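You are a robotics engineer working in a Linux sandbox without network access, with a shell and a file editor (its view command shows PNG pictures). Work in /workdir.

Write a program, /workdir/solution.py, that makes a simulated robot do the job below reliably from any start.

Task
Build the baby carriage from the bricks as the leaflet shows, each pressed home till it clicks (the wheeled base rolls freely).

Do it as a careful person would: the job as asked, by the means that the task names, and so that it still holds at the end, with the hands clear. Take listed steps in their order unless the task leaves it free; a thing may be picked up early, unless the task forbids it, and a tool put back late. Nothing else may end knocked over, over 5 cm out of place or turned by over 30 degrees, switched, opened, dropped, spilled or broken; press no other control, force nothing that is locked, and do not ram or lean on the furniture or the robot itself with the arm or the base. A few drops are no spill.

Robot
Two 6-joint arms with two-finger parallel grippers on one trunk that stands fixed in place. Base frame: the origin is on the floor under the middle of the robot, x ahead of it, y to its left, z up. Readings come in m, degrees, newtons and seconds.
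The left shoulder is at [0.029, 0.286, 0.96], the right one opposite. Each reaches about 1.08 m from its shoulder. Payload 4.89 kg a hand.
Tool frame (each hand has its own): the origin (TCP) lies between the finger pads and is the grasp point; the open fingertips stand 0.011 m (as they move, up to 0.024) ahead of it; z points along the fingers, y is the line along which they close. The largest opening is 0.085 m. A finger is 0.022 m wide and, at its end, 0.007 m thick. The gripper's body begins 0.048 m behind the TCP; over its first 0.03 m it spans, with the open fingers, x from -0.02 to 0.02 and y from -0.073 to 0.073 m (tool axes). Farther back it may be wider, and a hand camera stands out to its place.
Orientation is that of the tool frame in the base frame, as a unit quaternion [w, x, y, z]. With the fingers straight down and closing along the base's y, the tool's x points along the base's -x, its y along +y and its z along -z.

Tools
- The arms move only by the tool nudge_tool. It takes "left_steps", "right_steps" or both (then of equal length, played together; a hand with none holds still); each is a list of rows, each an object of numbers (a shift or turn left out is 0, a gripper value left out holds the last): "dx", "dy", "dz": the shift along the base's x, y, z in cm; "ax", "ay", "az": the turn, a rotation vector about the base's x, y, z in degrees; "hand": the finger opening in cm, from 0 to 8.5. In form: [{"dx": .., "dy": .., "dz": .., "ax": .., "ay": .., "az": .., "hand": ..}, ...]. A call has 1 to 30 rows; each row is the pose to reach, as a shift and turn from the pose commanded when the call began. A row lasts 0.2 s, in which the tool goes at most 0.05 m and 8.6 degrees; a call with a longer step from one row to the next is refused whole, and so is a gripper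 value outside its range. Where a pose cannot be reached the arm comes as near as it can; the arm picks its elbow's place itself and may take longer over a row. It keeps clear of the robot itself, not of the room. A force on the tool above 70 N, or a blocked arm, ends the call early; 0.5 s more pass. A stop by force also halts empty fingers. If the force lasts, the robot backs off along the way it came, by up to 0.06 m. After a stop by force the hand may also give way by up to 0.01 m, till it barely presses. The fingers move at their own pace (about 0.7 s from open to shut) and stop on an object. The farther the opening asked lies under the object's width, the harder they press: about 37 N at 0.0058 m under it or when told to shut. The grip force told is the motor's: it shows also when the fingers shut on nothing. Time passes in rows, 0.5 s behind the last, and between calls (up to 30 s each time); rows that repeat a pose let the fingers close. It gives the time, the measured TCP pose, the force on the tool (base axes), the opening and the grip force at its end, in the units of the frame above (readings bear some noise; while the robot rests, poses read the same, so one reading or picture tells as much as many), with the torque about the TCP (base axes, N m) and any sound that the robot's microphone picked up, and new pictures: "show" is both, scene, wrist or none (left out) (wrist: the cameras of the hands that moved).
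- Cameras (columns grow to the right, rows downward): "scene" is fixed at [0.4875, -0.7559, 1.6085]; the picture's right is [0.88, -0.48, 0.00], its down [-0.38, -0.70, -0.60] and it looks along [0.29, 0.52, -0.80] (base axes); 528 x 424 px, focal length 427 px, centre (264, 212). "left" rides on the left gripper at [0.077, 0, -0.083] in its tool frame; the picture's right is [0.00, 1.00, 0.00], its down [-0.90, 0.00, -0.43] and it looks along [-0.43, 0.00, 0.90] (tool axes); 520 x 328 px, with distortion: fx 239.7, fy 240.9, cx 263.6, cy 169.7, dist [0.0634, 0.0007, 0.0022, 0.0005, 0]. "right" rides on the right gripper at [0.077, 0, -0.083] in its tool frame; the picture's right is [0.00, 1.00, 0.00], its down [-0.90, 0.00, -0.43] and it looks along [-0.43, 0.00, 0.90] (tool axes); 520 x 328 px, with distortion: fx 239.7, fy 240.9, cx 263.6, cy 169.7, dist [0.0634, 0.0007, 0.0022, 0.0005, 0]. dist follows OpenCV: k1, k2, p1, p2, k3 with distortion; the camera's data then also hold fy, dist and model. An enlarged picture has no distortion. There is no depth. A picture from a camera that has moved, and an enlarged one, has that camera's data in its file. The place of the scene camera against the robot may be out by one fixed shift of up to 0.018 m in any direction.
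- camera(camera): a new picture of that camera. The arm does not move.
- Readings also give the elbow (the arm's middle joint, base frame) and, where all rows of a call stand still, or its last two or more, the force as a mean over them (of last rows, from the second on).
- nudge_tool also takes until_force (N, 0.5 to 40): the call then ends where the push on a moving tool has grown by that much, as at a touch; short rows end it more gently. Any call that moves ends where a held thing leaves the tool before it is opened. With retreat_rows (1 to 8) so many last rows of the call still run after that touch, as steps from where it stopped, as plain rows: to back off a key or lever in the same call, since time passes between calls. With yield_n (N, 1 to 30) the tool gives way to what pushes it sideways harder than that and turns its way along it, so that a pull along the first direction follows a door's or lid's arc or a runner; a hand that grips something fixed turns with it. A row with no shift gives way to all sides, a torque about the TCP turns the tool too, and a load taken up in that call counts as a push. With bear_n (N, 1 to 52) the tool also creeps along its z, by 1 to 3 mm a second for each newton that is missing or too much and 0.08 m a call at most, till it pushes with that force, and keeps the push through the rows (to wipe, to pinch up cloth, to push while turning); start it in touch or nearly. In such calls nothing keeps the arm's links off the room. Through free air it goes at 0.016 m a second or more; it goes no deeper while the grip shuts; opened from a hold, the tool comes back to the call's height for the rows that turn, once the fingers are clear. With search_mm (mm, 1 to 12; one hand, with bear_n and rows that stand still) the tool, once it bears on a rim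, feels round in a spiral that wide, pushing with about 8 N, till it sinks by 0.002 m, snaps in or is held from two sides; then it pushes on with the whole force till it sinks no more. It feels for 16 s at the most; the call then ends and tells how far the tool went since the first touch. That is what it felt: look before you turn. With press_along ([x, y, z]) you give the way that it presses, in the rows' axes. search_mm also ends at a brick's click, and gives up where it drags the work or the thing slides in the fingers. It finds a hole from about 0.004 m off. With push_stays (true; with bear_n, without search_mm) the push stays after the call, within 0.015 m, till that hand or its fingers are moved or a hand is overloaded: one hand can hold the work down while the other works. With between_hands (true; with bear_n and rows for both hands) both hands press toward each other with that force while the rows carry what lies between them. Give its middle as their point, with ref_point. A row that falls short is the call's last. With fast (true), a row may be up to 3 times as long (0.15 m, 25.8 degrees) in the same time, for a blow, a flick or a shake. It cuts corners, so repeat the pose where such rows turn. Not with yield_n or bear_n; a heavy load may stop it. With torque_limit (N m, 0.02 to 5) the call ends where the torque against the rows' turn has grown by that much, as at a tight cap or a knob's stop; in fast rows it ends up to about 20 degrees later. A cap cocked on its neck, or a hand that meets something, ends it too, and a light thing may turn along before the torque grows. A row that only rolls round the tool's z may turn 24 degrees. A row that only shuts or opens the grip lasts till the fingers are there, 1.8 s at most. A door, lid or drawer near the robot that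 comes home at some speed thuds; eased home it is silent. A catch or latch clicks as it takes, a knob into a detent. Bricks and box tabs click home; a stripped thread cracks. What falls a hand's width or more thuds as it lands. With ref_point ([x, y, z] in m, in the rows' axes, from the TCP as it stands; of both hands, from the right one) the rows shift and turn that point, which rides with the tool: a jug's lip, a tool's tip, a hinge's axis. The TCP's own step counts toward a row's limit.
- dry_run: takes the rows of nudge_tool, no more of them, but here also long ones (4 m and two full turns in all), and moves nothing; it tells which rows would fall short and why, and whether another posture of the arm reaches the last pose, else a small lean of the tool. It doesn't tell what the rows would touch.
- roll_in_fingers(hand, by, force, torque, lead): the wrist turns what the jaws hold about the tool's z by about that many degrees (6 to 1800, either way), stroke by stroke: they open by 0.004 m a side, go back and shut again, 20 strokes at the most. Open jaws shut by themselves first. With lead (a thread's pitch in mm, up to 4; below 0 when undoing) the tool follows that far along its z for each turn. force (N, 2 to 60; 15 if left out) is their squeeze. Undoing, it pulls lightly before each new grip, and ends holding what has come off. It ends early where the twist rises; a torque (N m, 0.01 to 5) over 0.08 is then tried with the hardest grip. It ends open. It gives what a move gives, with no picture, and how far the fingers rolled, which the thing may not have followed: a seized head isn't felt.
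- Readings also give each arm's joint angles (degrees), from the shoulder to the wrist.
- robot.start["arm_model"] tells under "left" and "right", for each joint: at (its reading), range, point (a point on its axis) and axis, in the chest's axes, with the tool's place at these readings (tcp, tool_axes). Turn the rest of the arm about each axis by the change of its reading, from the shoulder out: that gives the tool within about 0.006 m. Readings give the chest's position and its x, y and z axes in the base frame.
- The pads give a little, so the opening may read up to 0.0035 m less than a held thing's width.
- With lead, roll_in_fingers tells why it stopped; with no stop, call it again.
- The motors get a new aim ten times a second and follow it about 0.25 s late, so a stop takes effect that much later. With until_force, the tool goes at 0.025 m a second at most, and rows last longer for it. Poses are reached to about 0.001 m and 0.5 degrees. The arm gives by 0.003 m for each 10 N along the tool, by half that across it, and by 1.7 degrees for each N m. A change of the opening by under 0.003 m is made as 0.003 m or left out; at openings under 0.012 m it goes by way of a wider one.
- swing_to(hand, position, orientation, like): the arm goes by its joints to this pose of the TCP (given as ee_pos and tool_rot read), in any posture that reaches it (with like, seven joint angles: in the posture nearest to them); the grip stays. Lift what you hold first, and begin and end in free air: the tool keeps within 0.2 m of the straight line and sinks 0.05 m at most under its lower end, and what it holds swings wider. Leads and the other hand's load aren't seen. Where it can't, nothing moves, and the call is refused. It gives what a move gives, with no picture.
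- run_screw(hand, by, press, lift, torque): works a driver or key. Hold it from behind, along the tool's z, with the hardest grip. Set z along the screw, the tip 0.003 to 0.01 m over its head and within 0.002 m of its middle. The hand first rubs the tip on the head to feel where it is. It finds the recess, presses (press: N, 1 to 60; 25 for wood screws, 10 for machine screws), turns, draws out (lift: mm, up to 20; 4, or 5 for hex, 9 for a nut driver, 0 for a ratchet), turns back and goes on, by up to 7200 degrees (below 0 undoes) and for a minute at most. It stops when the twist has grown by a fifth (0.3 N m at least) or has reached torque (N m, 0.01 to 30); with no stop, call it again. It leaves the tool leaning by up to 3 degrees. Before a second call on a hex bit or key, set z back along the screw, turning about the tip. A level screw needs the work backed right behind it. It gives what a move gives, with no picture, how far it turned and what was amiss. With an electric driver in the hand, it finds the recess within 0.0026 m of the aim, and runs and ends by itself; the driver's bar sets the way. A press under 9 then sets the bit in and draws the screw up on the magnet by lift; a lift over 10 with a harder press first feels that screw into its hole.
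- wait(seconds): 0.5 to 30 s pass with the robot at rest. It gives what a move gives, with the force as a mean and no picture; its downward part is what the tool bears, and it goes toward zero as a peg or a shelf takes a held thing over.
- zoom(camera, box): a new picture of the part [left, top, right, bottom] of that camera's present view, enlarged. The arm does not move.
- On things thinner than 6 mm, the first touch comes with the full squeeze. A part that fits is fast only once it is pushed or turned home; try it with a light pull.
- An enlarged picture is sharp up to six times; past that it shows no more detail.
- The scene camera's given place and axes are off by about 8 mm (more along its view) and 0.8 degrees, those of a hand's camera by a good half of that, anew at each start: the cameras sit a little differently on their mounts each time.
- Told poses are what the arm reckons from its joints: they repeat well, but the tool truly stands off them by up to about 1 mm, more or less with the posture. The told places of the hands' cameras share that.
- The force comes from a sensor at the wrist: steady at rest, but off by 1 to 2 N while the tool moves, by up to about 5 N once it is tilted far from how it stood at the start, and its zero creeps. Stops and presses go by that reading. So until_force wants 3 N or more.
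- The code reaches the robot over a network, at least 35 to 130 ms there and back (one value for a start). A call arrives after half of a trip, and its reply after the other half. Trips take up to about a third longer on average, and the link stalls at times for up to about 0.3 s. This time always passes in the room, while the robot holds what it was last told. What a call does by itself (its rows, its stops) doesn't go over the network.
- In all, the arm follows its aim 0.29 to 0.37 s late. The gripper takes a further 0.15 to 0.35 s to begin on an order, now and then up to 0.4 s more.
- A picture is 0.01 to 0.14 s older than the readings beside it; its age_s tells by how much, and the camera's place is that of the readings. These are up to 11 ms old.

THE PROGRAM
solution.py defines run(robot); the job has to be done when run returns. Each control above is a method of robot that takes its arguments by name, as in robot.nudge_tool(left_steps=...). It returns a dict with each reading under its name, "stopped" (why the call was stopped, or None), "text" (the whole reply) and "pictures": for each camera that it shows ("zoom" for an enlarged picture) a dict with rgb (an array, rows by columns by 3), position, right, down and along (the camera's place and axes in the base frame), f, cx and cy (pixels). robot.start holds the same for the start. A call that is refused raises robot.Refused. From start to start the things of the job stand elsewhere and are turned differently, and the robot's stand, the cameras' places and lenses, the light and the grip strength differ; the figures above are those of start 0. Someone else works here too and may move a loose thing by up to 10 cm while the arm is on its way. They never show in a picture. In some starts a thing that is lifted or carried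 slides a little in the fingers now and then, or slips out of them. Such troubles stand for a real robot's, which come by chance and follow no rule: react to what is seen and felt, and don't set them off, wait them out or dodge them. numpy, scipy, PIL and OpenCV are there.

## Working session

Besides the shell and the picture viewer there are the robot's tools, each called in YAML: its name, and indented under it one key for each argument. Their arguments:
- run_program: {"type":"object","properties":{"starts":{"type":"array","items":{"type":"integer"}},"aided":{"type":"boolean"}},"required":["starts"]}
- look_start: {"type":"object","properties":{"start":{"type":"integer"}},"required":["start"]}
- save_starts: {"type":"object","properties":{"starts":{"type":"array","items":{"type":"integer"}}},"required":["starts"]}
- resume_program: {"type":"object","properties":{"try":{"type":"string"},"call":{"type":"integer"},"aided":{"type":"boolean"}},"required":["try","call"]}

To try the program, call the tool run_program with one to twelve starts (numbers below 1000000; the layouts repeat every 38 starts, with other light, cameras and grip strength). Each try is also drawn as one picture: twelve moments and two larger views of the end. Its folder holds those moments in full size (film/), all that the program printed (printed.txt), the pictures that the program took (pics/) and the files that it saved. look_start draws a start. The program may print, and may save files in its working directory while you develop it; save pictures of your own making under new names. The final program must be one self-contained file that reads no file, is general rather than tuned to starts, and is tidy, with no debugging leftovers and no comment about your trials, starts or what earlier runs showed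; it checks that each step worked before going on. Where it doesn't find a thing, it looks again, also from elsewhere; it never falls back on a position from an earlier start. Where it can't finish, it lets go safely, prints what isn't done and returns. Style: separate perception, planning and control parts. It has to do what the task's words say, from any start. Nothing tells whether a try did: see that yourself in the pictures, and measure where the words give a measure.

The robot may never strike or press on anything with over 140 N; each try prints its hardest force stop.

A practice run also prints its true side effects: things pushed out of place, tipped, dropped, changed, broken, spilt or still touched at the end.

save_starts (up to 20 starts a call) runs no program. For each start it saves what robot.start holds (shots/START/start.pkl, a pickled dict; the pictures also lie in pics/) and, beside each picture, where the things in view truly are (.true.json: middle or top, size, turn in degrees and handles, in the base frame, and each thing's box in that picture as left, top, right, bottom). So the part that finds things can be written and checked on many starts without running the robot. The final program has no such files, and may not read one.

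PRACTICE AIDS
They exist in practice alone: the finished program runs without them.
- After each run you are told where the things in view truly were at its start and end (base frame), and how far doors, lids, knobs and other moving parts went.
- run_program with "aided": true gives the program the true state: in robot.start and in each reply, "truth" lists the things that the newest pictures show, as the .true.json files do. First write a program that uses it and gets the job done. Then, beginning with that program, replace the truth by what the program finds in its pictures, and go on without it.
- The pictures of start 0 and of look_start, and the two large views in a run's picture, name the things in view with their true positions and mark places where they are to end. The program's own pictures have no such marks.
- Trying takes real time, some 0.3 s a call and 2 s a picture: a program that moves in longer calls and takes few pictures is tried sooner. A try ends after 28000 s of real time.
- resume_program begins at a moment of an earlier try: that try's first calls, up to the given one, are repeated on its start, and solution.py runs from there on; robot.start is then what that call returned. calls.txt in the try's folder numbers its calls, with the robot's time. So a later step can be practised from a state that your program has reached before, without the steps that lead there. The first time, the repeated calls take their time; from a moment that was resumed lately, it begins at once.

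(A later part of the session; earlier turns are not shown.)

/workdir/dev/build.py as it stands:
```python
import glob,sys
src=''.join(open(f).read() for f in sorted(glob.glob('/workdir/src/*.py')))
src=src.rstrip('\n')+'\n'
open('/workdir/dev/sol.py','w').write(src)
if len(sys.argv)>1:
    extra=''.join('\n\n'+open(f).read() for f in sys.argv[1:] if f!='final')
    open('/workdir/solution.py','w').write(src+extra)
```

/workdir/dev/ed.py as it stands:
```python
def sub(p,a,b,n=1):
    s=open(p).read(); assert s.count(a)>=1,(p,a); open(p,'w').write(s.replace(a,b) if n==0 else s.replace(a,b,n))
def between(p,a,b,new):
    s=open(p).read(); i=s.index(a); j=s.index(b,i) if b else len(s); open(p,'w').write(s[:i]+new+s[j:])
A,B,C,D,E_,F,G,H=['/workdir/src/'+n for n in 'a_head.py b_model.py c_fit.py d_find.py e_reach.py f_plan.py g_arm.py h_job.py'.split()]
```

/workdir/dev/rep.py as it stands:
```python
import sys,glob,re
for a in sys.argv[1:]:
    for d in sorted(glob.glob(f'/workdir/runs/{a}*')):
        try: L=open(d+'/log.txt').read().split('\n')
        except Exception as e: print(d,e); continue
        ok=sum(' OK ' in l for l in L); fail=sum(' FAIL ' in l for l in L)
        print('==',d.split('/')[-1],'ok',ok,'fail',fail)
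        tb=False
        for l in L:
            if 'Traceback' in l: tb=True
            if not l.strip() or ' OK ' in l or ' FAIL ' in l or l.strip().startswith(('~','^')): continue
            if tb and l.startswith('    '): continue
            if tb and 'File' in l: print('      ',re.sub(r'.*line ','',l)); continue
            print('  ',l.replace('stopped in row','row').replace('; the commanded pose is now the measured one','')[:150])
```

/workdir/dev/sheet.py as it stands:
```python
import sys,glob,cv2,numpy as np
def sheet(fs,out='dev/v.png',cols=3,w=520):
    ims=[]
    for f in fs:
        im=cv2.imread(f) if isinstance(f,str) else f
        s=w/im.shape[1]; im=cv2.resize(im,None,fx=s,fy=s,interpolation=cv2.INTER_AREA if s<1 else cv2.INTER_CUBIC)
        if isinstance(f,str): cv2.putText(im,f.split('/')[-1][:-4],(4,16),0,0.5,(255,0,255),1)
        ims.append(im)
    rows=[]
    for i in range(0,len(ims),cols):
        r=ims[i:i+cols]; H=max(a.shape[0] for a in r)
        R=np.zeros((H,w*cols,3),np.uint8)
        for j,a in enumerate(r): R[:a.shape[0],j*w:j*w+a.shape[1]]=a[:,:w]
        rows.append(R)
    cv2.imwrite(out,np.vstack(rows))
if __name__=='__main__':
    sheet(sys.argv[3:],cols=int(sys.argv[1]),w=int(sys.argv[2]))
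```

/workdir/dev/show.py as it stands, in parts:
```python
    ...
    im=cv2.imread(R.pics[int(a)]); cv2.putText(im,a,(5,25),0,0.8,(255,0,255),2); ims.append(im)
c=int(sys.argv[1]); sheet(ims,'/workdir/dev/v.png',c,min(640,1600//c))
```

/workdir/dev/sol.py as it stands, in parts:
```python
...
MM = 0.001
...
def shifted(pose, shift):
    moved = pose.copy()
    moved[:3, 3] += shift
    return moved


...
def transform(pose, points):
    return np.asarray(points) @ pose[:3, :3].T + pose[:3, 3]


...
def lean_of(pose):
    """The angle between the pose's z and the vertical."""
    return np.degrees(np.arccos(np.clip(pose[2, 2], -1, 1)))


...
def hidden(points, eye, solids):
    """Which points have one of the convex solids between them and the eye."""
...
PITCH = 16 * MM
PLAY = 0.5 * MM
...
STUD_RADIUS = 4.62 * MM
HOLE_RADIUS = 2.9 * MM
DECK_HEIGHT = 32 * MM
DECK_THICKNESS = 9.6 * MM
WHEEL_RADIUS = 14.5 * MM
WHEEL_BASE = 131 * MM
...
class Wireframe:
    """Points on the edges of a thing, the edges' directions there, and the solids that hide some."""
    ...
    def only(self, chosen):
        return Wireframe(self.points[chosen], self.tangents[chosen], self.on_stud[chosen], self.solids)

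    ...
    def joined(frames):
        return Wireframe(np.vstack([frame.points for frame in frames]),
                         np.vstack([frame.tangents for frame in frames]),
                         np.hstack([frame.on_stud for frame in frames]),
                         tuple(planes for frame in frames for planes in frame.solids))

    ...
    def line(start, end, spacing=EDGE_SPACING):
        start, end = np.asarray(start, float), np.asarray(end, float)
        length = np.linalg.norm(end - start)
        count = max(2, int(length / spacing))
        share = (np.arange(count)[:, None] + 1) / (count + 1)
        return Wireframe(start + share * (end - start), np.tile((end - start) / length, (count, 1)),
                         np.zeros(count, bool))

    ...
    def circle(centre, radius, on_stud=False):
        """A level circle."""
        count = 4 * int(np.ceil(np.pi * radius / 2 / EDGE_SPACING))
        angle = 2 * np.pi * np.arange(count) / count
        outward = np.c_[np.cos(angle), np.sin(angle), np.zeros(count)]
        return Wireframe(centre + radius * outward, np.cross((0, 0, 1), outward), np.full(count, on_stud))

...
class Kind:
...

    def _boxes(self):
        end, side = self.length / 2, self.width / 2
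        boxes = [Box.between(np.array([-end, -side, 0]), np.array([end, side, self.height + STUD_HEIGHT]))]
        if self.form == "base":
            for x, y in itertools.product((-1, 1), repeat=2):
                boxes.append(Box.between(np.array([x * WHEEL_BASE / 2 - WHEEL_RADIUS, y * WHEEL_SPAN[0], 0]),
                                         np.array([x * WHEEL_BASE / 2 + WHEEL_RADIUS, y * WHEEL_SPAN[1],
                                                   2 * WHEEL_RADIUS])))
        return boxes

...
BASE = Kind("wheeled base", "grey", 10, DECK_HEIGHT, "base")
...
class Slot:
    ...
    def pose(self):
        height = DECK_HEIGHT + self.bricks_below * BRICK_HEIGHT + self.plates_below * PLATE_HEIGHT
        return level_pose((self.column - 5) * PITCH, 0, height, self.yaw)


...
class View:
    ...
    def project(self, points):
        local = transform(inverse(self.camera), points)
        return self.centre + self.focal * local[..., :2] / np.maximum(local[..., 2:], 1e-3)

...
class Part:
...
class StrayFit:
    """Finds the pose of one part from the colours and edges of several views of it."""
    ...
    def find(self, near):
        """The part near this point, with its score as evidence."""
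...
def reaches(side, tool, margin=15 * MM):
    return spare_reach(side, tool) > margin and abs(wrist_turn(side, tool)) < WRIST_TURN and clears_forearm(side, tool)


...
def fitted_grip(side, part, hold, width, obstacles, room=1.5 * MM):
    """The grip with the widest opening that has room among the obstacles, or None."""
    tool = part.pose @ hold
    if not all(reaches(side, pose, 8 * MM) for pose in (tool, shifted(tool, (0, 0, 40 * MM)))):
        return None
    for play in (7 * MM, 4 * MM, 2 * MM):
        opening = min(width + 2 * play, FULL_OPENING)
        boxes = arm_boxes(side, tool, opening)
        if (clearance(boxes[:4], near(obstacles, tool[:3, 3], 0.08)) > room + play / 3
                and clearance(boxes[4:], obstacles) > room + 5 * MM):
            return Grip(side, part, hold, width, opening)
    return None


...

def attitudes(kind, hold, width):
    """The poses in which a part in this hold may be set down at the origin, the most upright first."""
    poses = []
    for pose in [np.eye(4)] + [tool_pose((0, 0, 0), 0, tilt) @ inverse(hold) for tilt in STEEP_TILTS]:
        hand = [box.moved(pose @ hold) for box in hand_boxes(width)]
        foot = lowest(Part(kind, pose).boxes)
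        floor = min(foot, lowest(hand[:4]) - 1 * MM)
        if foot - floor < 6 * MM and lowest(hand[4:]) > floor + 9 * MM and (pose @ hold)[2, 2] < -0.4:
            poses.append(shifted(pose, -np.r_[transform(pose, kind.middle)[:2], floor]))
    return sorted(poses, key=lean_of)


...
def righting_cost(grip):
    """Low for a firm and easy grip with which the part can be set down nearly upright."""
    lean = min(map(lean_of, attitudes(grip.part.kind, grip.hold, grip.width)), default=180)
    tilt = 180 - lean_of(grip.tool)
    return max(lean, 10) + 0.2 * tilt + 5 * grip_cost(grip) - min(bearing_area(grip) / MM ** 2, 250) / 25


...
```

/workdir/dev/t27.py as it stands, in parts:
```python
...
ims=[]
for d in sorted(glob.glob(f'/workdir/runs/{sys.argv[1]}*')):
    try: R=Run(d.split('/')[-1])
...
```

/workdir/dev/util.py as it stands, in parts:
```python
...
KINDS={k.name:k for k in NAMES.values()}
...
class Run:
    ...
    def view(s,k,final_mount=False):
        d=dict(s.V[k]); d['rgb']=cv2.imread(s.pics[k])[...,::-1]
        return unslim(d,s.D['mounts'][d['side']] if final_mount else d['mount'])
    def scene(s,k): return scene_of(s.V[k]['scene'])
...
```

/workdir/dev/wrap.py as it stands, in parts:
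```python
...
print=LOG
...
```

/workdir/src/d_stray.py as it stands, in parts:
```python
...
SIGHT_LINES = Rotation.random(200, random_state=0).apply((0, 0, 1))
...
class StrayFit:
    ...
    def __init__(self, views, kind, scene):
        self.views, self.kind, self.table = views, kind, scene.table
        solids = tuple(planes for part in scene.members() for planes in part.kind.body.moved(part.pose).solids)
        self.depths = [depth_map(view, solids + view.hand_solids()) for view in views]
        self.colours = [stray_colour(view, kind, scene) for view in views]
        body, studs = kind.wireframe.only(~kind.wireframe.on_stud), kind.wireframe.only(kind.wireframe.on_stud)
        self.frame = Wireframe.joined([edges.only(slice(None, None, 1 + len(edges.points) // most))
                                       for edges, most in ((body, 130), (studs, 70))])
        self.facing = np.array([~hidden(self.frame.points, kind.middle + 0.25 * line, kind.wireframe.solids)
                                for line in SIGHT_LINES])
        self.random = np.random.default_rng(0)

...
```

```bash
cd /workdir && python3 dev/rep.py 022_start39 | cut -c1-150 | awk 'NR<=48'; echo ...; python3 dev/rep.py 022_start71 | cut -c1-150 | awk 'NR<=60'; tail -3 runs/022_start71/log.txt
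```

```text
== 022_start39 ok 14 fail 0
    102.2 #57 v25 moving the red 2x2 brick
    136.4 #74 v28 moving the wheeled base
    283.7 #159 v43 trouble: the fingers did not close on the white 2x6 plate
    302.5 #170 v45 DROP white 2x6 plate [784.95 -62.74 813.62] [-84.53  35.    -6.74]
    305.8 #172 v45 trouble: the white 2x6 plate slipped out of the fingers
    310.2 #174 v46 looking for: white 2x6 plate
    328.2 #184 v51    stray white 2x6 plate 5 at [ 699.92 -115.34  774.81] fit [ 719.75 -170.5   756.71] lean 117 low 1.3 score 0.04
    352.3 #195 v56    stray white 2x6 plate 5 at [808.51 -72.89 749.81] fit [813.88 -66.04 747.56] lean 178 low -0.1 score 0.33
    352.3 #195 v56 standing up the white 2x6 plate
    352.3 #195 v56    grip right [99.35 14.99  1.83] w 32 area 79
    367.5 #201 v56    put [840.52 -83.04 788.75] lean 105 [-80.34 -60.    -0.  ]
    388.4 #209 v57 looking for: white 2x6 plate
    404.8 #219 v62    stray white 2x6 plate 5 at [831.85 -42.15 749.81] fit [832.15 -41.88 748.46] lean 178 low 0.4 score 0.34
    404.8 #219 v62 standing up the white 2x6 plate
    404.8 #219 v62    grip left [-76.54  44.96  -3.12] w 32 area 63
    428.0 #227 v62    put [840.91 -37.04 786.21] lean 76 [ 73.26 -60.     0.  ]
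    532.2 #285 v72 DROP blue 2x4 brick [862.52  55.61 832.83] [-41.23  45.    -7.33]
    535.3 #287 v72 trouble: the blue 2x4 brick slipped out of the fingers
    538.1 #289 v73 looking for: blue 2x4 brick
    564.2 #301 v78    stray blue 2x4 brick 5 at [906.12  20.35 749.81] fit [902.73  20.65 755.31] lean 89 low -0.4 score 0.37
    564.2 #301 v78 standing up the blue 2x4 brick
    564.2 #301 v78    grip left [-101.11   30.     -0.01] w 64 area 312
    723.0 #392 v93 DROP light blue 2x2 brick [807.5  124.88 820.72] [-2.61 45.    9.78]
    726.3 #394 v93 trouble: the light blue 2x2 brick slipped out of the fingers
    802.2 #444 v103 DROP red 2x2 brick [ 646.05 -230.08  870.77] [13.01 35.   -6.76]
    805.0 #446 v103 trouble: the red 2x2 brick slipped out of the fingers
    807.5 #448 v104 looking for: red 2x2 brick
    825.1 #468 v116 looking for: red 2x2 brick
    859.3 #480 v121    stray red 2x2 brick 5 at [948.31 758.21 749.81] fit [1017.81  751.47  832.72] lean 87 low 70.8 score 0.01
    882.8 #491 v126    stray red 2x2 brick 5 at [808.38 758.38 749.81] fit [760.29 723.61 819.64] lean 125 low 59.7 score -0.04
    907.0 #502 v131    stray red 2x2 brick 5 at [624.16 669.86 749.81] fit [543.85 699.07 828.05] lean 85 low 70.6 score -0.02
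    930.0 #522 v143 looking for: red 2x2 brick
    955.0 #542 v155 looking for: red 2x2 brick
   1001.8 #565 v159 moving the green 2x4 brick
   1066.8 #608 v166 DROP green 2x3 brick [785.29  67.34 878.02] [18.36 35.   -9.96]
   1069.5 #610 v166 trouble: the green 2x3 brick slipped out of the fingers
   1072.1 #612 v167 looking for: green 2x3 brick, red 2x2 brick
   1092.5 #623 v172    stray green 2x3 brick 5 at [813.   -65.22 749.81] fit [809.72 -61.9  756.06] lean 89 low 0.1 score 0.30
   1092.5 #623 v172 standing up the green 2x3 brick
   1092.5 #623 v172    grip left [108.51 -59.99  -1.64] w 48 area 209
   1141.0 #641 v174 looking for: red 2x2 brick
   1157.6 #660 v186 looking for: red 2x2 brick
   1184.0 #671 v191    stray red 2x2 brick 5 at [810.08 757.05 749.81] fit [736.36 711.51 817.05] lean 83 low 57.1 score -0.01
   1215.5 #684 v196    stray red 2x2 brick 5 at [949.51 757.38 749.81] fit [1028.36  813.13  823.42] lean 92 low 62.0 score 0.00
   1239.4 #695 v201    stray red 2x2 brick 5 at [623.71 667.86 749.81] fit [544.33 700.55 824.93] lean 69 low 66.1 score -0.01
   1261.6 #715 v213 looking for: red 2x2 brick
   1284.0 #735 v225 looking for: red 2x2 brick
...
== 022_start71 ok 16 fail 0
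    113.3 #59 v26 moving the wheeled base
    156.6 #81 v29 trouble: the fingers did not close on the orange round brick
    205.9 #110 v35 DROP red 2x2 brick [ 743.95 -324.88  810.82] [ 50.27 -50.     0.34]
    208.7 #112 v35 trouble: the red 2x2 brick slipped out of the fingers
    212.3 #114 v36 looking for: red 2x2 brick
    229.4 #124 v41    stray red 2x2 brick 5 at [ 623.74 -344.7   749.55] fit [ 614.8  -348.56  755.8 ] lean 90 low 0.3 score 0.40
    229.4 #124 v41 standing up the red 2x2 brick
    229.4 #124 v41    grip right [-134.04   30.     -0.71] w 32 area 313
    330.7 #180 v51 moving the white 2x6 plate
    340.2 #183 v52 trouble: no room to take the white 2x6 plate
    344.0 #185 v53 moving the white 2x6 plate
    411.6 #227 v60 DROP blue 2x4 brick [ 723.52 -178.61  827.28] [58.24 35.    8.97]
    414.5 #229 v60 trouble: the blue 2x4 brick slipped out of the fingers
    417.6 #231 v61 looking for: blue 2x4 brick
    435.5 #241 v66    stray blue 2x4 brick 5 at [ 728.23 -164.3   749.55] fit [ 724.21 -165.16  762.32] lean 26 low -0.2 score 0.50
    435.5 #241 v66 standing up the blue 2x4 brick
    435.5 #241 v66    grip right [52.96 -0.   -1.9 ] w 32 area 268
    496.4 #278 v73 moving the green 2x2 slope
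    644.8 #363 v88 DROP light blue 2x2 brick [ 908.07 -250.33  802.86] [-22.08  35.     1.05]
    648.0 #365 v88 trouble: the light blue 2x2 brick slipped out of the fingers
    650.6 #367 v89 moving the light blue 2x2 brick
    945.6 #560 v127 DROP black 2x4 brick [840.86 118.22 831.73] [-43.65  45.     1.27]
    948.5 #562 v127 trouble: the black 2x4 brick slipped out of the fingers
    951.5 #564 v128 looking for: black 2x4 brick
    980.7 #576 v133    stray black 2x4 brick 5 at [928.07  41.16 749.55] fit [925.71  41.14 753.61] lean 177 low -0.6 score 0.14
   1001.7 #595 v145 looking for: black 2x4 brick
   1034.0 #608 v150    stray black 2x4 brick 5 at [926.7   38.1  749.55] fit [925.89  41.05 751.62] lean 2 low 1.6 score 0.12
   1047.9 #614 v153    stray black 2x4 brick 3 at [1048.46  695.51  749.55] fit [1005.75  723.27  759.74] lean 169 low 1.8 score -0.02
   1065.4 #623 v157    stray black 2x4 brick 4 at [ 965.13 -783.85  749.55] fit [1018.32 -819.64  809.68] lean 32 low 48.8 score 0.00
   1089.6 #643 v169 looking for: black 2x4 brick
   1121.2 #656 v174    stray black 2x4 brick 5 at [926.96  40.91 749.55] fit [925.61  40.36 753.34] lean 178 low -0.6 score 0.14
   1145.6 #667 v179    stray black 2x4 brick 5 at [ 563.68 -173.62  749.55] fit [ 544.49 -186.64  816.93] lean 153 low 57.5 score -0.14
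   1163.1 #674 v182    stray black 2x4 brick 3 at [1051.11  677.6   749.55] fit [1014.3   720.75  781.99] lean 88 low 9.7 score -0.02
   1180.6 #693 v194 looking for: black 2x4 brick
   1211.8 #706 v199    stray black 2x4 brick 5 at [925.    47.33 749.55] fit [925.73  41.37 754.21] lean 173 low -0.6 score 0.13
   1237.6 #718 v204    stray black 2x4 brick 5 at [ 522.72 -562.41  749.55] fit [ 470.27 -606.77  830.83] lean 126 low 72.8 score -0.07
   1260.4 #729 v209    stray black 2x4 brick 5 at [589.46 754.21 749.55] fit [525.95 828.76 839.89] lean 52 low 80.2 score -0.01
   1260.4 #729 v209 looking for: black 2x4 brick
   1283.2 #749 v221 looking for: black 2x4 brick
   1314.7 #762 v226    stray black 2x4 brick 5 at [926.7   38.28 749.55] fit [925.46  40.47 753.65] lean 179 low 0.0 score 0.15
   1328.1 #768 v229    stray black 2x4 brick 3 at [1047.42  693.81  749.55] fit [1004.72  722.66  759.77] lean 166 low -0.2 score -0.01
   1352.3 #780 v234    stray black 2x4 brick 5 at [ 829.35 -784.17  749.55] fit [ 901.74 -710.48  828.6 ] lean 46 low 70.9 score -0.01
   1374.9 #800 v246 looking for: black 2x4 brick
   1405.9 #813 v251    stray black 2x4 brick 5 at [927.08  40.64 749.55] fit [925.6   41.18 753.53] lean 176 low -0.8 score 0.14
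   1430.2 #824 v256    stray black 2x4 brick 5 at [ 563.61 -174.19  749.55] fit [ 527.82 -115.92  825.86] lean 156 low 62.3 score -0.05
   1447.4 #831 v259    stray black 2x4 brick 3 at [1050.82  677.16  749.55] fit [1005.45  709.84  776.79] lean 90 low 1.8 score 0.02
   1464.6 #850 v271 looking for: black 2x4 brick
   1495.9 #863 v276    stray black 2x4 brick 5 at [925.19  46.51 749.55] fit [926.08  40.88 753.32] lean 178 low -0.9 score 0.15
   1522.0 #875 v281    stray black 2x4 brick 5 at [ 523.47 -562.51  749.55] fit [ 467.6  -601.71  831.3 ] lean 148 low 72.7 score -0.07
   1545.1 #886 v286    stray black 2x4 brick 5 at [588.2  755.47 749.55] fit [531.1  817.47 840.82] lean 172 low 83.2 score -0.02
   1556.2 #889 v287 shifting the carriage
   1556.2 #889 v287    grip right [44.21 32.    0.  ] w 32 area 159
   1588.8 #902 v288 trouble: the black 2x4 brick is not to be seen
   1591.8 #904 v289 looking for: black 2x4 brick
   1615.1 #916 v294    stray black 2x4 brick 5 at [783.86  14.   749.55] fit [738.18   7.56 753.93] lean 8 low 2.5 score 0.04
   1652.2 #930 v299    stray black 2x4 brick 5 at [914.53  42.76 749.55] fit [925.87  40.72 753.16] lean 180 low -0.3 score 0.16
   1673.2 #949 v311 looking for: black 2x4 brick
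   1699.9 #961 v316    stray black 2x4 brick 5 at [926.68  38.51 749.55] fit [926.16  41.42 754.47] lean 173 low -0.6 score 0.16
   1714.1 #967 v319    stray black 2x4 brick 3 at [1046.49  693.21  749.55] fit [1005.89  727.04  783.71] lean 90 low 11.8 score -0.00
<run_path>.Trouble: too many tries

6783.8 #3744 v1629 built 16 cpu 1062 mem 380
```

```bash
cd /workdir && cat > dev/t32.py <<'E'
from util import *
ims=[]
for name,kn,k1,k2,spot in (('022_start42','green 2x4 brick',150,155,(.877,.085,.75)),('022_start71','black 2x4 brick',129,134,(.928,.041,.75)),('022_start42','orange round brick',31,36,(.754,.162,.75)),('022_start42','red 2x2 brick',50,55,(.878,-.356,.75)),('022_start39','white 2x6 plate',52,57,(.808,-.073,.75)),('022_start72','green 2x3 brick',134,139,(.625,.046,.75))):
    R=Run(name); kind=KINDS[kn]; views=[R.view(k) for k in range(k1,k2)]; sc=R.scene(k1)
    f=StrayFit(views,kind,sc).find(np.array(spot)); print(kn,f.evidence,lean_of(f.pose))
    acc=0
    for v in views[1:4]:
        x,y=np.meshgrid(np.arange(-200,200)*.25*MM,np.arange(-100,100)*.25*MM)
        P=v.project(transform(f.pose,np.dstack([x,y,0*x]))).astype(np.float32)
        acc=acc+cv2.remap(v.rgb[...,::-1].astype(np.float32),P,None,cv2.INTER_CUBIC)/3
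    im=np.clip(acc*(3 if 'black' in kn else 1),0,255).astype(np.uint8); im=cv2.resize(im,None,fx=2,fy=2,interpolation=cv2.INTER_CUBIC)
    for i in range(-48,49,4): cv2.line(im,(400+8*i,0),(400+8*i,14 if i%16==0 else 6),(255,0,255))
    for i in range(-24,25,4): cv2.line(im,(0,200+8*i),(14 if i%16==0 else 6,200+8*i),(255,0,255))
    ims.append(im)
sheet(ims,'/workdir/dev/v.png',2,800)
E
python3 dev/t32.py
```

```text
green 2x4 brick 0.29588595032691956 179.09872439275142
black 2x4 brick 0.1396832277777289 178.6597439467055
orange round brick 0.20274469084379398 178.19672945443563
red 2x2 brick 0.35271352529525757 179.57004310891594
white 2x6 plate 0.329495906829834 179.8485259795307
green 2x3 brick 0.35563978860512524 178.8262070038211
```

View /workdir/dev/v.png

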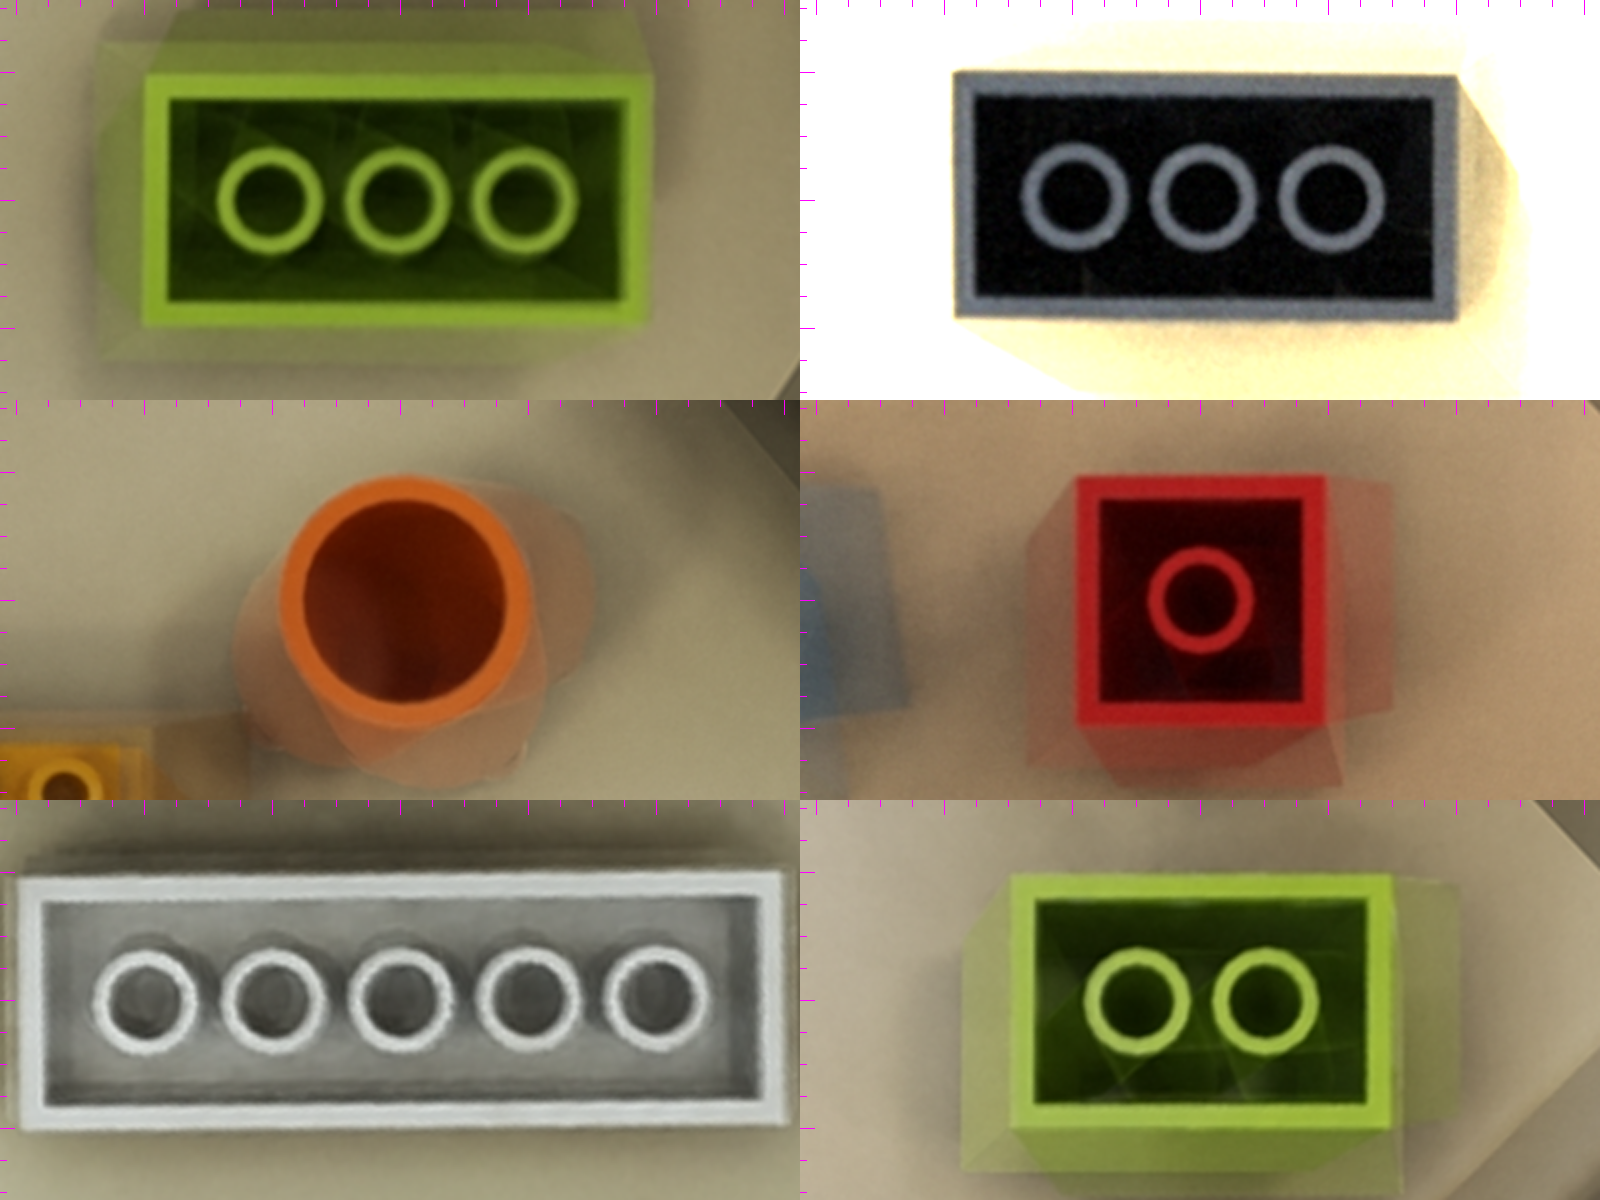

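```bash
cd /workdir && cat > /tmp/p3.py <<'E'
import sys; sys.path.insert(0,'/workdir/dev')
from ed import *
S='/workdir/src/d_stray.py'
sub(B,'''HOLE_RADIUS = 2.9 * MM
''','''HOLE_RADIUS = 2.9 * MM
WALL = 3 * MM
TUBE_RADII = (4.6 * MM, 6.6 * MM)
''')
sub(B,'''    def _boxes(self):''','''    def underside(self):
        """The edges of the hollow under a brick: the inner side of its wall, and its tubes."""
        end, side = self.length / 2 - WALL, self.width / 2 - WALL
        if self.form == "round":
            return Wireframe.circle(np.zeros(3), end)
        corners = [(-end, -side, 0), (end, -side, 0), (end, side, 0), (-end, side, 0)]
        tubes = np.arange(PITCH, self.length, PITCH) - (self.length + PLAY) / 2
        return Wireframe.joined([Wireframe.line(corners[index - 1], corners[index]) for index in range(4)]
                                + [Wireframe.circle(np.array([x, 0, 0]), radius) for x in tubes for radius in TUBE_RADII])

    def _boxes(self):''')
sub(S,'''        self.frame = Wireframe.joined([edges.only(slice(None, None, 1 + len(edges.points) // most))
                                       for edges, most in ((body, 130), (studs, 70))])
''','''        shares = [(body, 130), (studs, 70)] + ([] if kind is BASE else [(kind.underside(), 70)])
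        self.frame = Wireframe.joined([edges.only(slice(None, None, 1 + len(edges.points) // most)) for edges, most in shares])
''')
sub(S,'''        self.facing = np.array([~hidden(self.frame.points, kind.middle + 0.25 * line, kind.wireframe.solids)
                                for line in SIGHT_LINES])''','''        self.facing = np.array([~hidden(self.frame.points, kind.middle + 0.25 * line, kind.wireframe.solids)
                                for line in SIGHT_LINES])''')
sub(F,'''    return sorted(poses, key=lean_of)
''','''    return sorted(poses, key=lambda pose: lean_left(Part(kind, pose)))
''')
sub(F,'''def attitudes(kind''','''def lean_left(part):
    """How far a part that is let go like this is from upright: it falls onto its underside or is best on its side."""
    lean, foot = lean_of(part.pose), part.corners[part.corners[:, 2].argmin()]
    falls_upright = lean < 40 or lean < 80 and (part.centre - foot)[:2] @ part.pose[:2, 2] < -2 * MM
    return lean if falls_upright else 85 + abs(lean - 90)


def attitudes(kind''')
sub(F,'''    lean = min(map(lean_of, attitudes(grip.part.kind, grip.hold, grip.width)), default=180)
''','''    kind = grip.part.kind
    lean = min((lean_left(Part(kind, pose)) for pose in attitudes(kind, grip.hold, grip.width)), default=180)
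''')
sub(F,"if not all(reaches(side, pose, 8 * MM) for pose in (tool, shifted(tool, (0, 0, 40 * MM)))):","if not all(reaches(side, pose, 4 * MM + 2.5 * room) for pose in (tool, shifted(tool, (0, 0, 40 * MM)))):")
E
python3 /tmp/p3.py; python3 dev/build.py; cat > dev/t33.py <<'E'
from util import *
import re
for d in sorted(glob.glob(f'/workdir/runs/{sys.argv[1]}*')):
    R=Run(d.split('/')[-1]); n=0
    for l in open(d+'/log.txt'):
        m=re.search(r'v(\d+) +stray (.*) (\d) at \[(.*?)\] fit \[(.*?)\] lean (\d+) low (\S+) score (\S+)',l)
        if not m: continue
        n+=1
        if n>int(sys.argv[2]): break
        k2=int(m[1])+1; k1=k2-int(m[3]); kind=KINDS[m[2]]; spot=np.array(m[4].split(),float)/1000
        f=StrayFit([R.view(k) for k in range(k1,k2)],kind,R.scene(k1)).find(spot)
        print(d[-2:],k1,kind.name,'old',m[6],m[8],'new %.0f %.2f'%(lean_of(f.pose),f.evidence),'moved %.1f'%np.linalg.norm(f.centre*1000-np.array(m[5].split(),float)),flush=True)
E
(timeout 500 python3 dev/t33.py 022 7 > /tmp/t33.txt &) ; grep -n "press\|offset" runs/022_start50/log.txt | sed -n 9,26p | cut -c1-170; sed -n '/ #300 /,/ #318 /p' runs/022_start42/moves.txt | cut -c1-200
```

```text
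36: 796.8 #437 v99   press l light blue 2x2 brick 23.6 FAIL [-0.01 -0.3   5.12  0.06 -0.34  0.32] low [-0.15  0.27  4.12] stop True
37: 796.8 #438 v100      offset [ 0.03 -1.11  4.01  0.2  -0.26  0.25] held [-4.68 -0.14 -0.11]
38: 798.2 #440 v101      offset [ 0.25 -1.1   7.33  0.11 -0.36  0.27] held [-4.28 -0.29 -0.14]
39: 811.0 #449 v103   press l light blue 2x2 brick 25.1 FAIL [ 0.07 -0.03  5.42 -0.09 -0.22  0.23] low [-0.17  0.35  3.8 ] stop True
40: 811.0 #450 v104      offset [-0.41 -1.13  3.86  0.09 -0.06 -0.  ] held [-4.33 -0.12 -0.09]
41: 812.4 #452 v105      offset [-0.35 -1.08  6.79  0.16 -0.1  -0.05] held [-4.39 -0.14 -0.13]
42: 825.1 #461 v107   press l light blue 2x2 brick 26.6 FAIL [ 0.44 -0.06  4.81 -0.13 -0.47  0.31] low [0.03 0.66 3.8 ] stop True
43: 825.1 #462 v108      offset [-0.1  -1.32  3.96  0.09 -0.27 -0.21] held [-4.72 -0.29 -0.06]
44: 826.5 #464 v109      offset [-0.05 -1.24  6.99  0.01 -0.36 -0.21] held [-4.8  -0.38 -0.04]
45: 840.2 #474 v111   press l light blue 2x2 brick 28.1 FAIL [-0.21  0.36  5.62  0.   -0.29 -0.03] low [-0.82 -0.05  3.02] stop True
46: 840.2 #475 v112      offset [ 0.06 -0.39  2.8   0.1  -0.4   0.13] held [-4.71  0.3  -0.13]
47: 844.6 #476 v112   press l light blue 2x2 brick 40.0 OK [ 0.06 -0.39  2.8   0.1  -0.4   0.13] low [-0.08 -0.18 -3.77] stop True
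48: 875.6 #496 v116   press l pink 2x2 plate 23.6 OK [ 0.23  0.33  4.92 -0.07  0.25 -0.29] low [ 0.05  0.85 -0.68] stop True
49: 909.8 #516 v120   press l red 2x2 brick 23.6 FAIL [ 0.04  0.29  4.89  0.16  0.02 -0.15] low [-0.2   1.09  3.3 ] stop True
50: 909.8 #517 v121      offset [ 0.18  1.    3.45  0.16  0.01 -0.18] held [-0.59 -0.2   0.08]
51: 911.3 #519 v122      offset [ 0.28  0.89  7.09  0.09 -0.09 -0.2 ] held [-0.44 -0.14  0.01]
52: 922.5 #527 v124   press l red 2x2 brick 25.1 OK [-0.4   0.25  5.34  0.04  0.05 -0.02] low [ 0.03  0.48 -0.56] stop True
53: 956.4 #547 v128   press l green 2x4 brick 34.0 OK [ 0.01  0.2   5.77  0.23  0.03 -0.33] low [-0.48  0.5  -0.03] stop True
```

```bash
cd /workdir; cat /tmp/t33.txt | tail -100; wc -l src/*.py; ls runs | tail -30
```

```text
38 102 green 2x4 brick old 179 0.29 new 179 0.41 moved 0.4
38 108 green 2x4 brick old 91 0.35 new 91 0.34 moved 0.5
39 47 white 2x6 plate old 117 0.04 new 80 0.06 moved 15.4
   156 src/a_head.py
   262 src/b_model.py
   214 src/c_fit.py
   396 src/d_find.py
   134 src/d_stray.py
   103 src/e_reach.py
   535 src/f_plan.py
    99 src/g_arm.py
   585 src/h_job.py
  2484 total
018_start44
018_start48
019_start39
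019_start40
019_start42
019_start43
019_start48
019_start50
019_start53
019_start54
019_start55
019_start62
019_start66
019_start71
020_start40
020_start66
021_start72
021_start73
021_start74
021_start75
021_start76
021_start77
022_start38
022_start39
022_start42
022_start48
022_start50
022_start71
022_start72
022_start73
```

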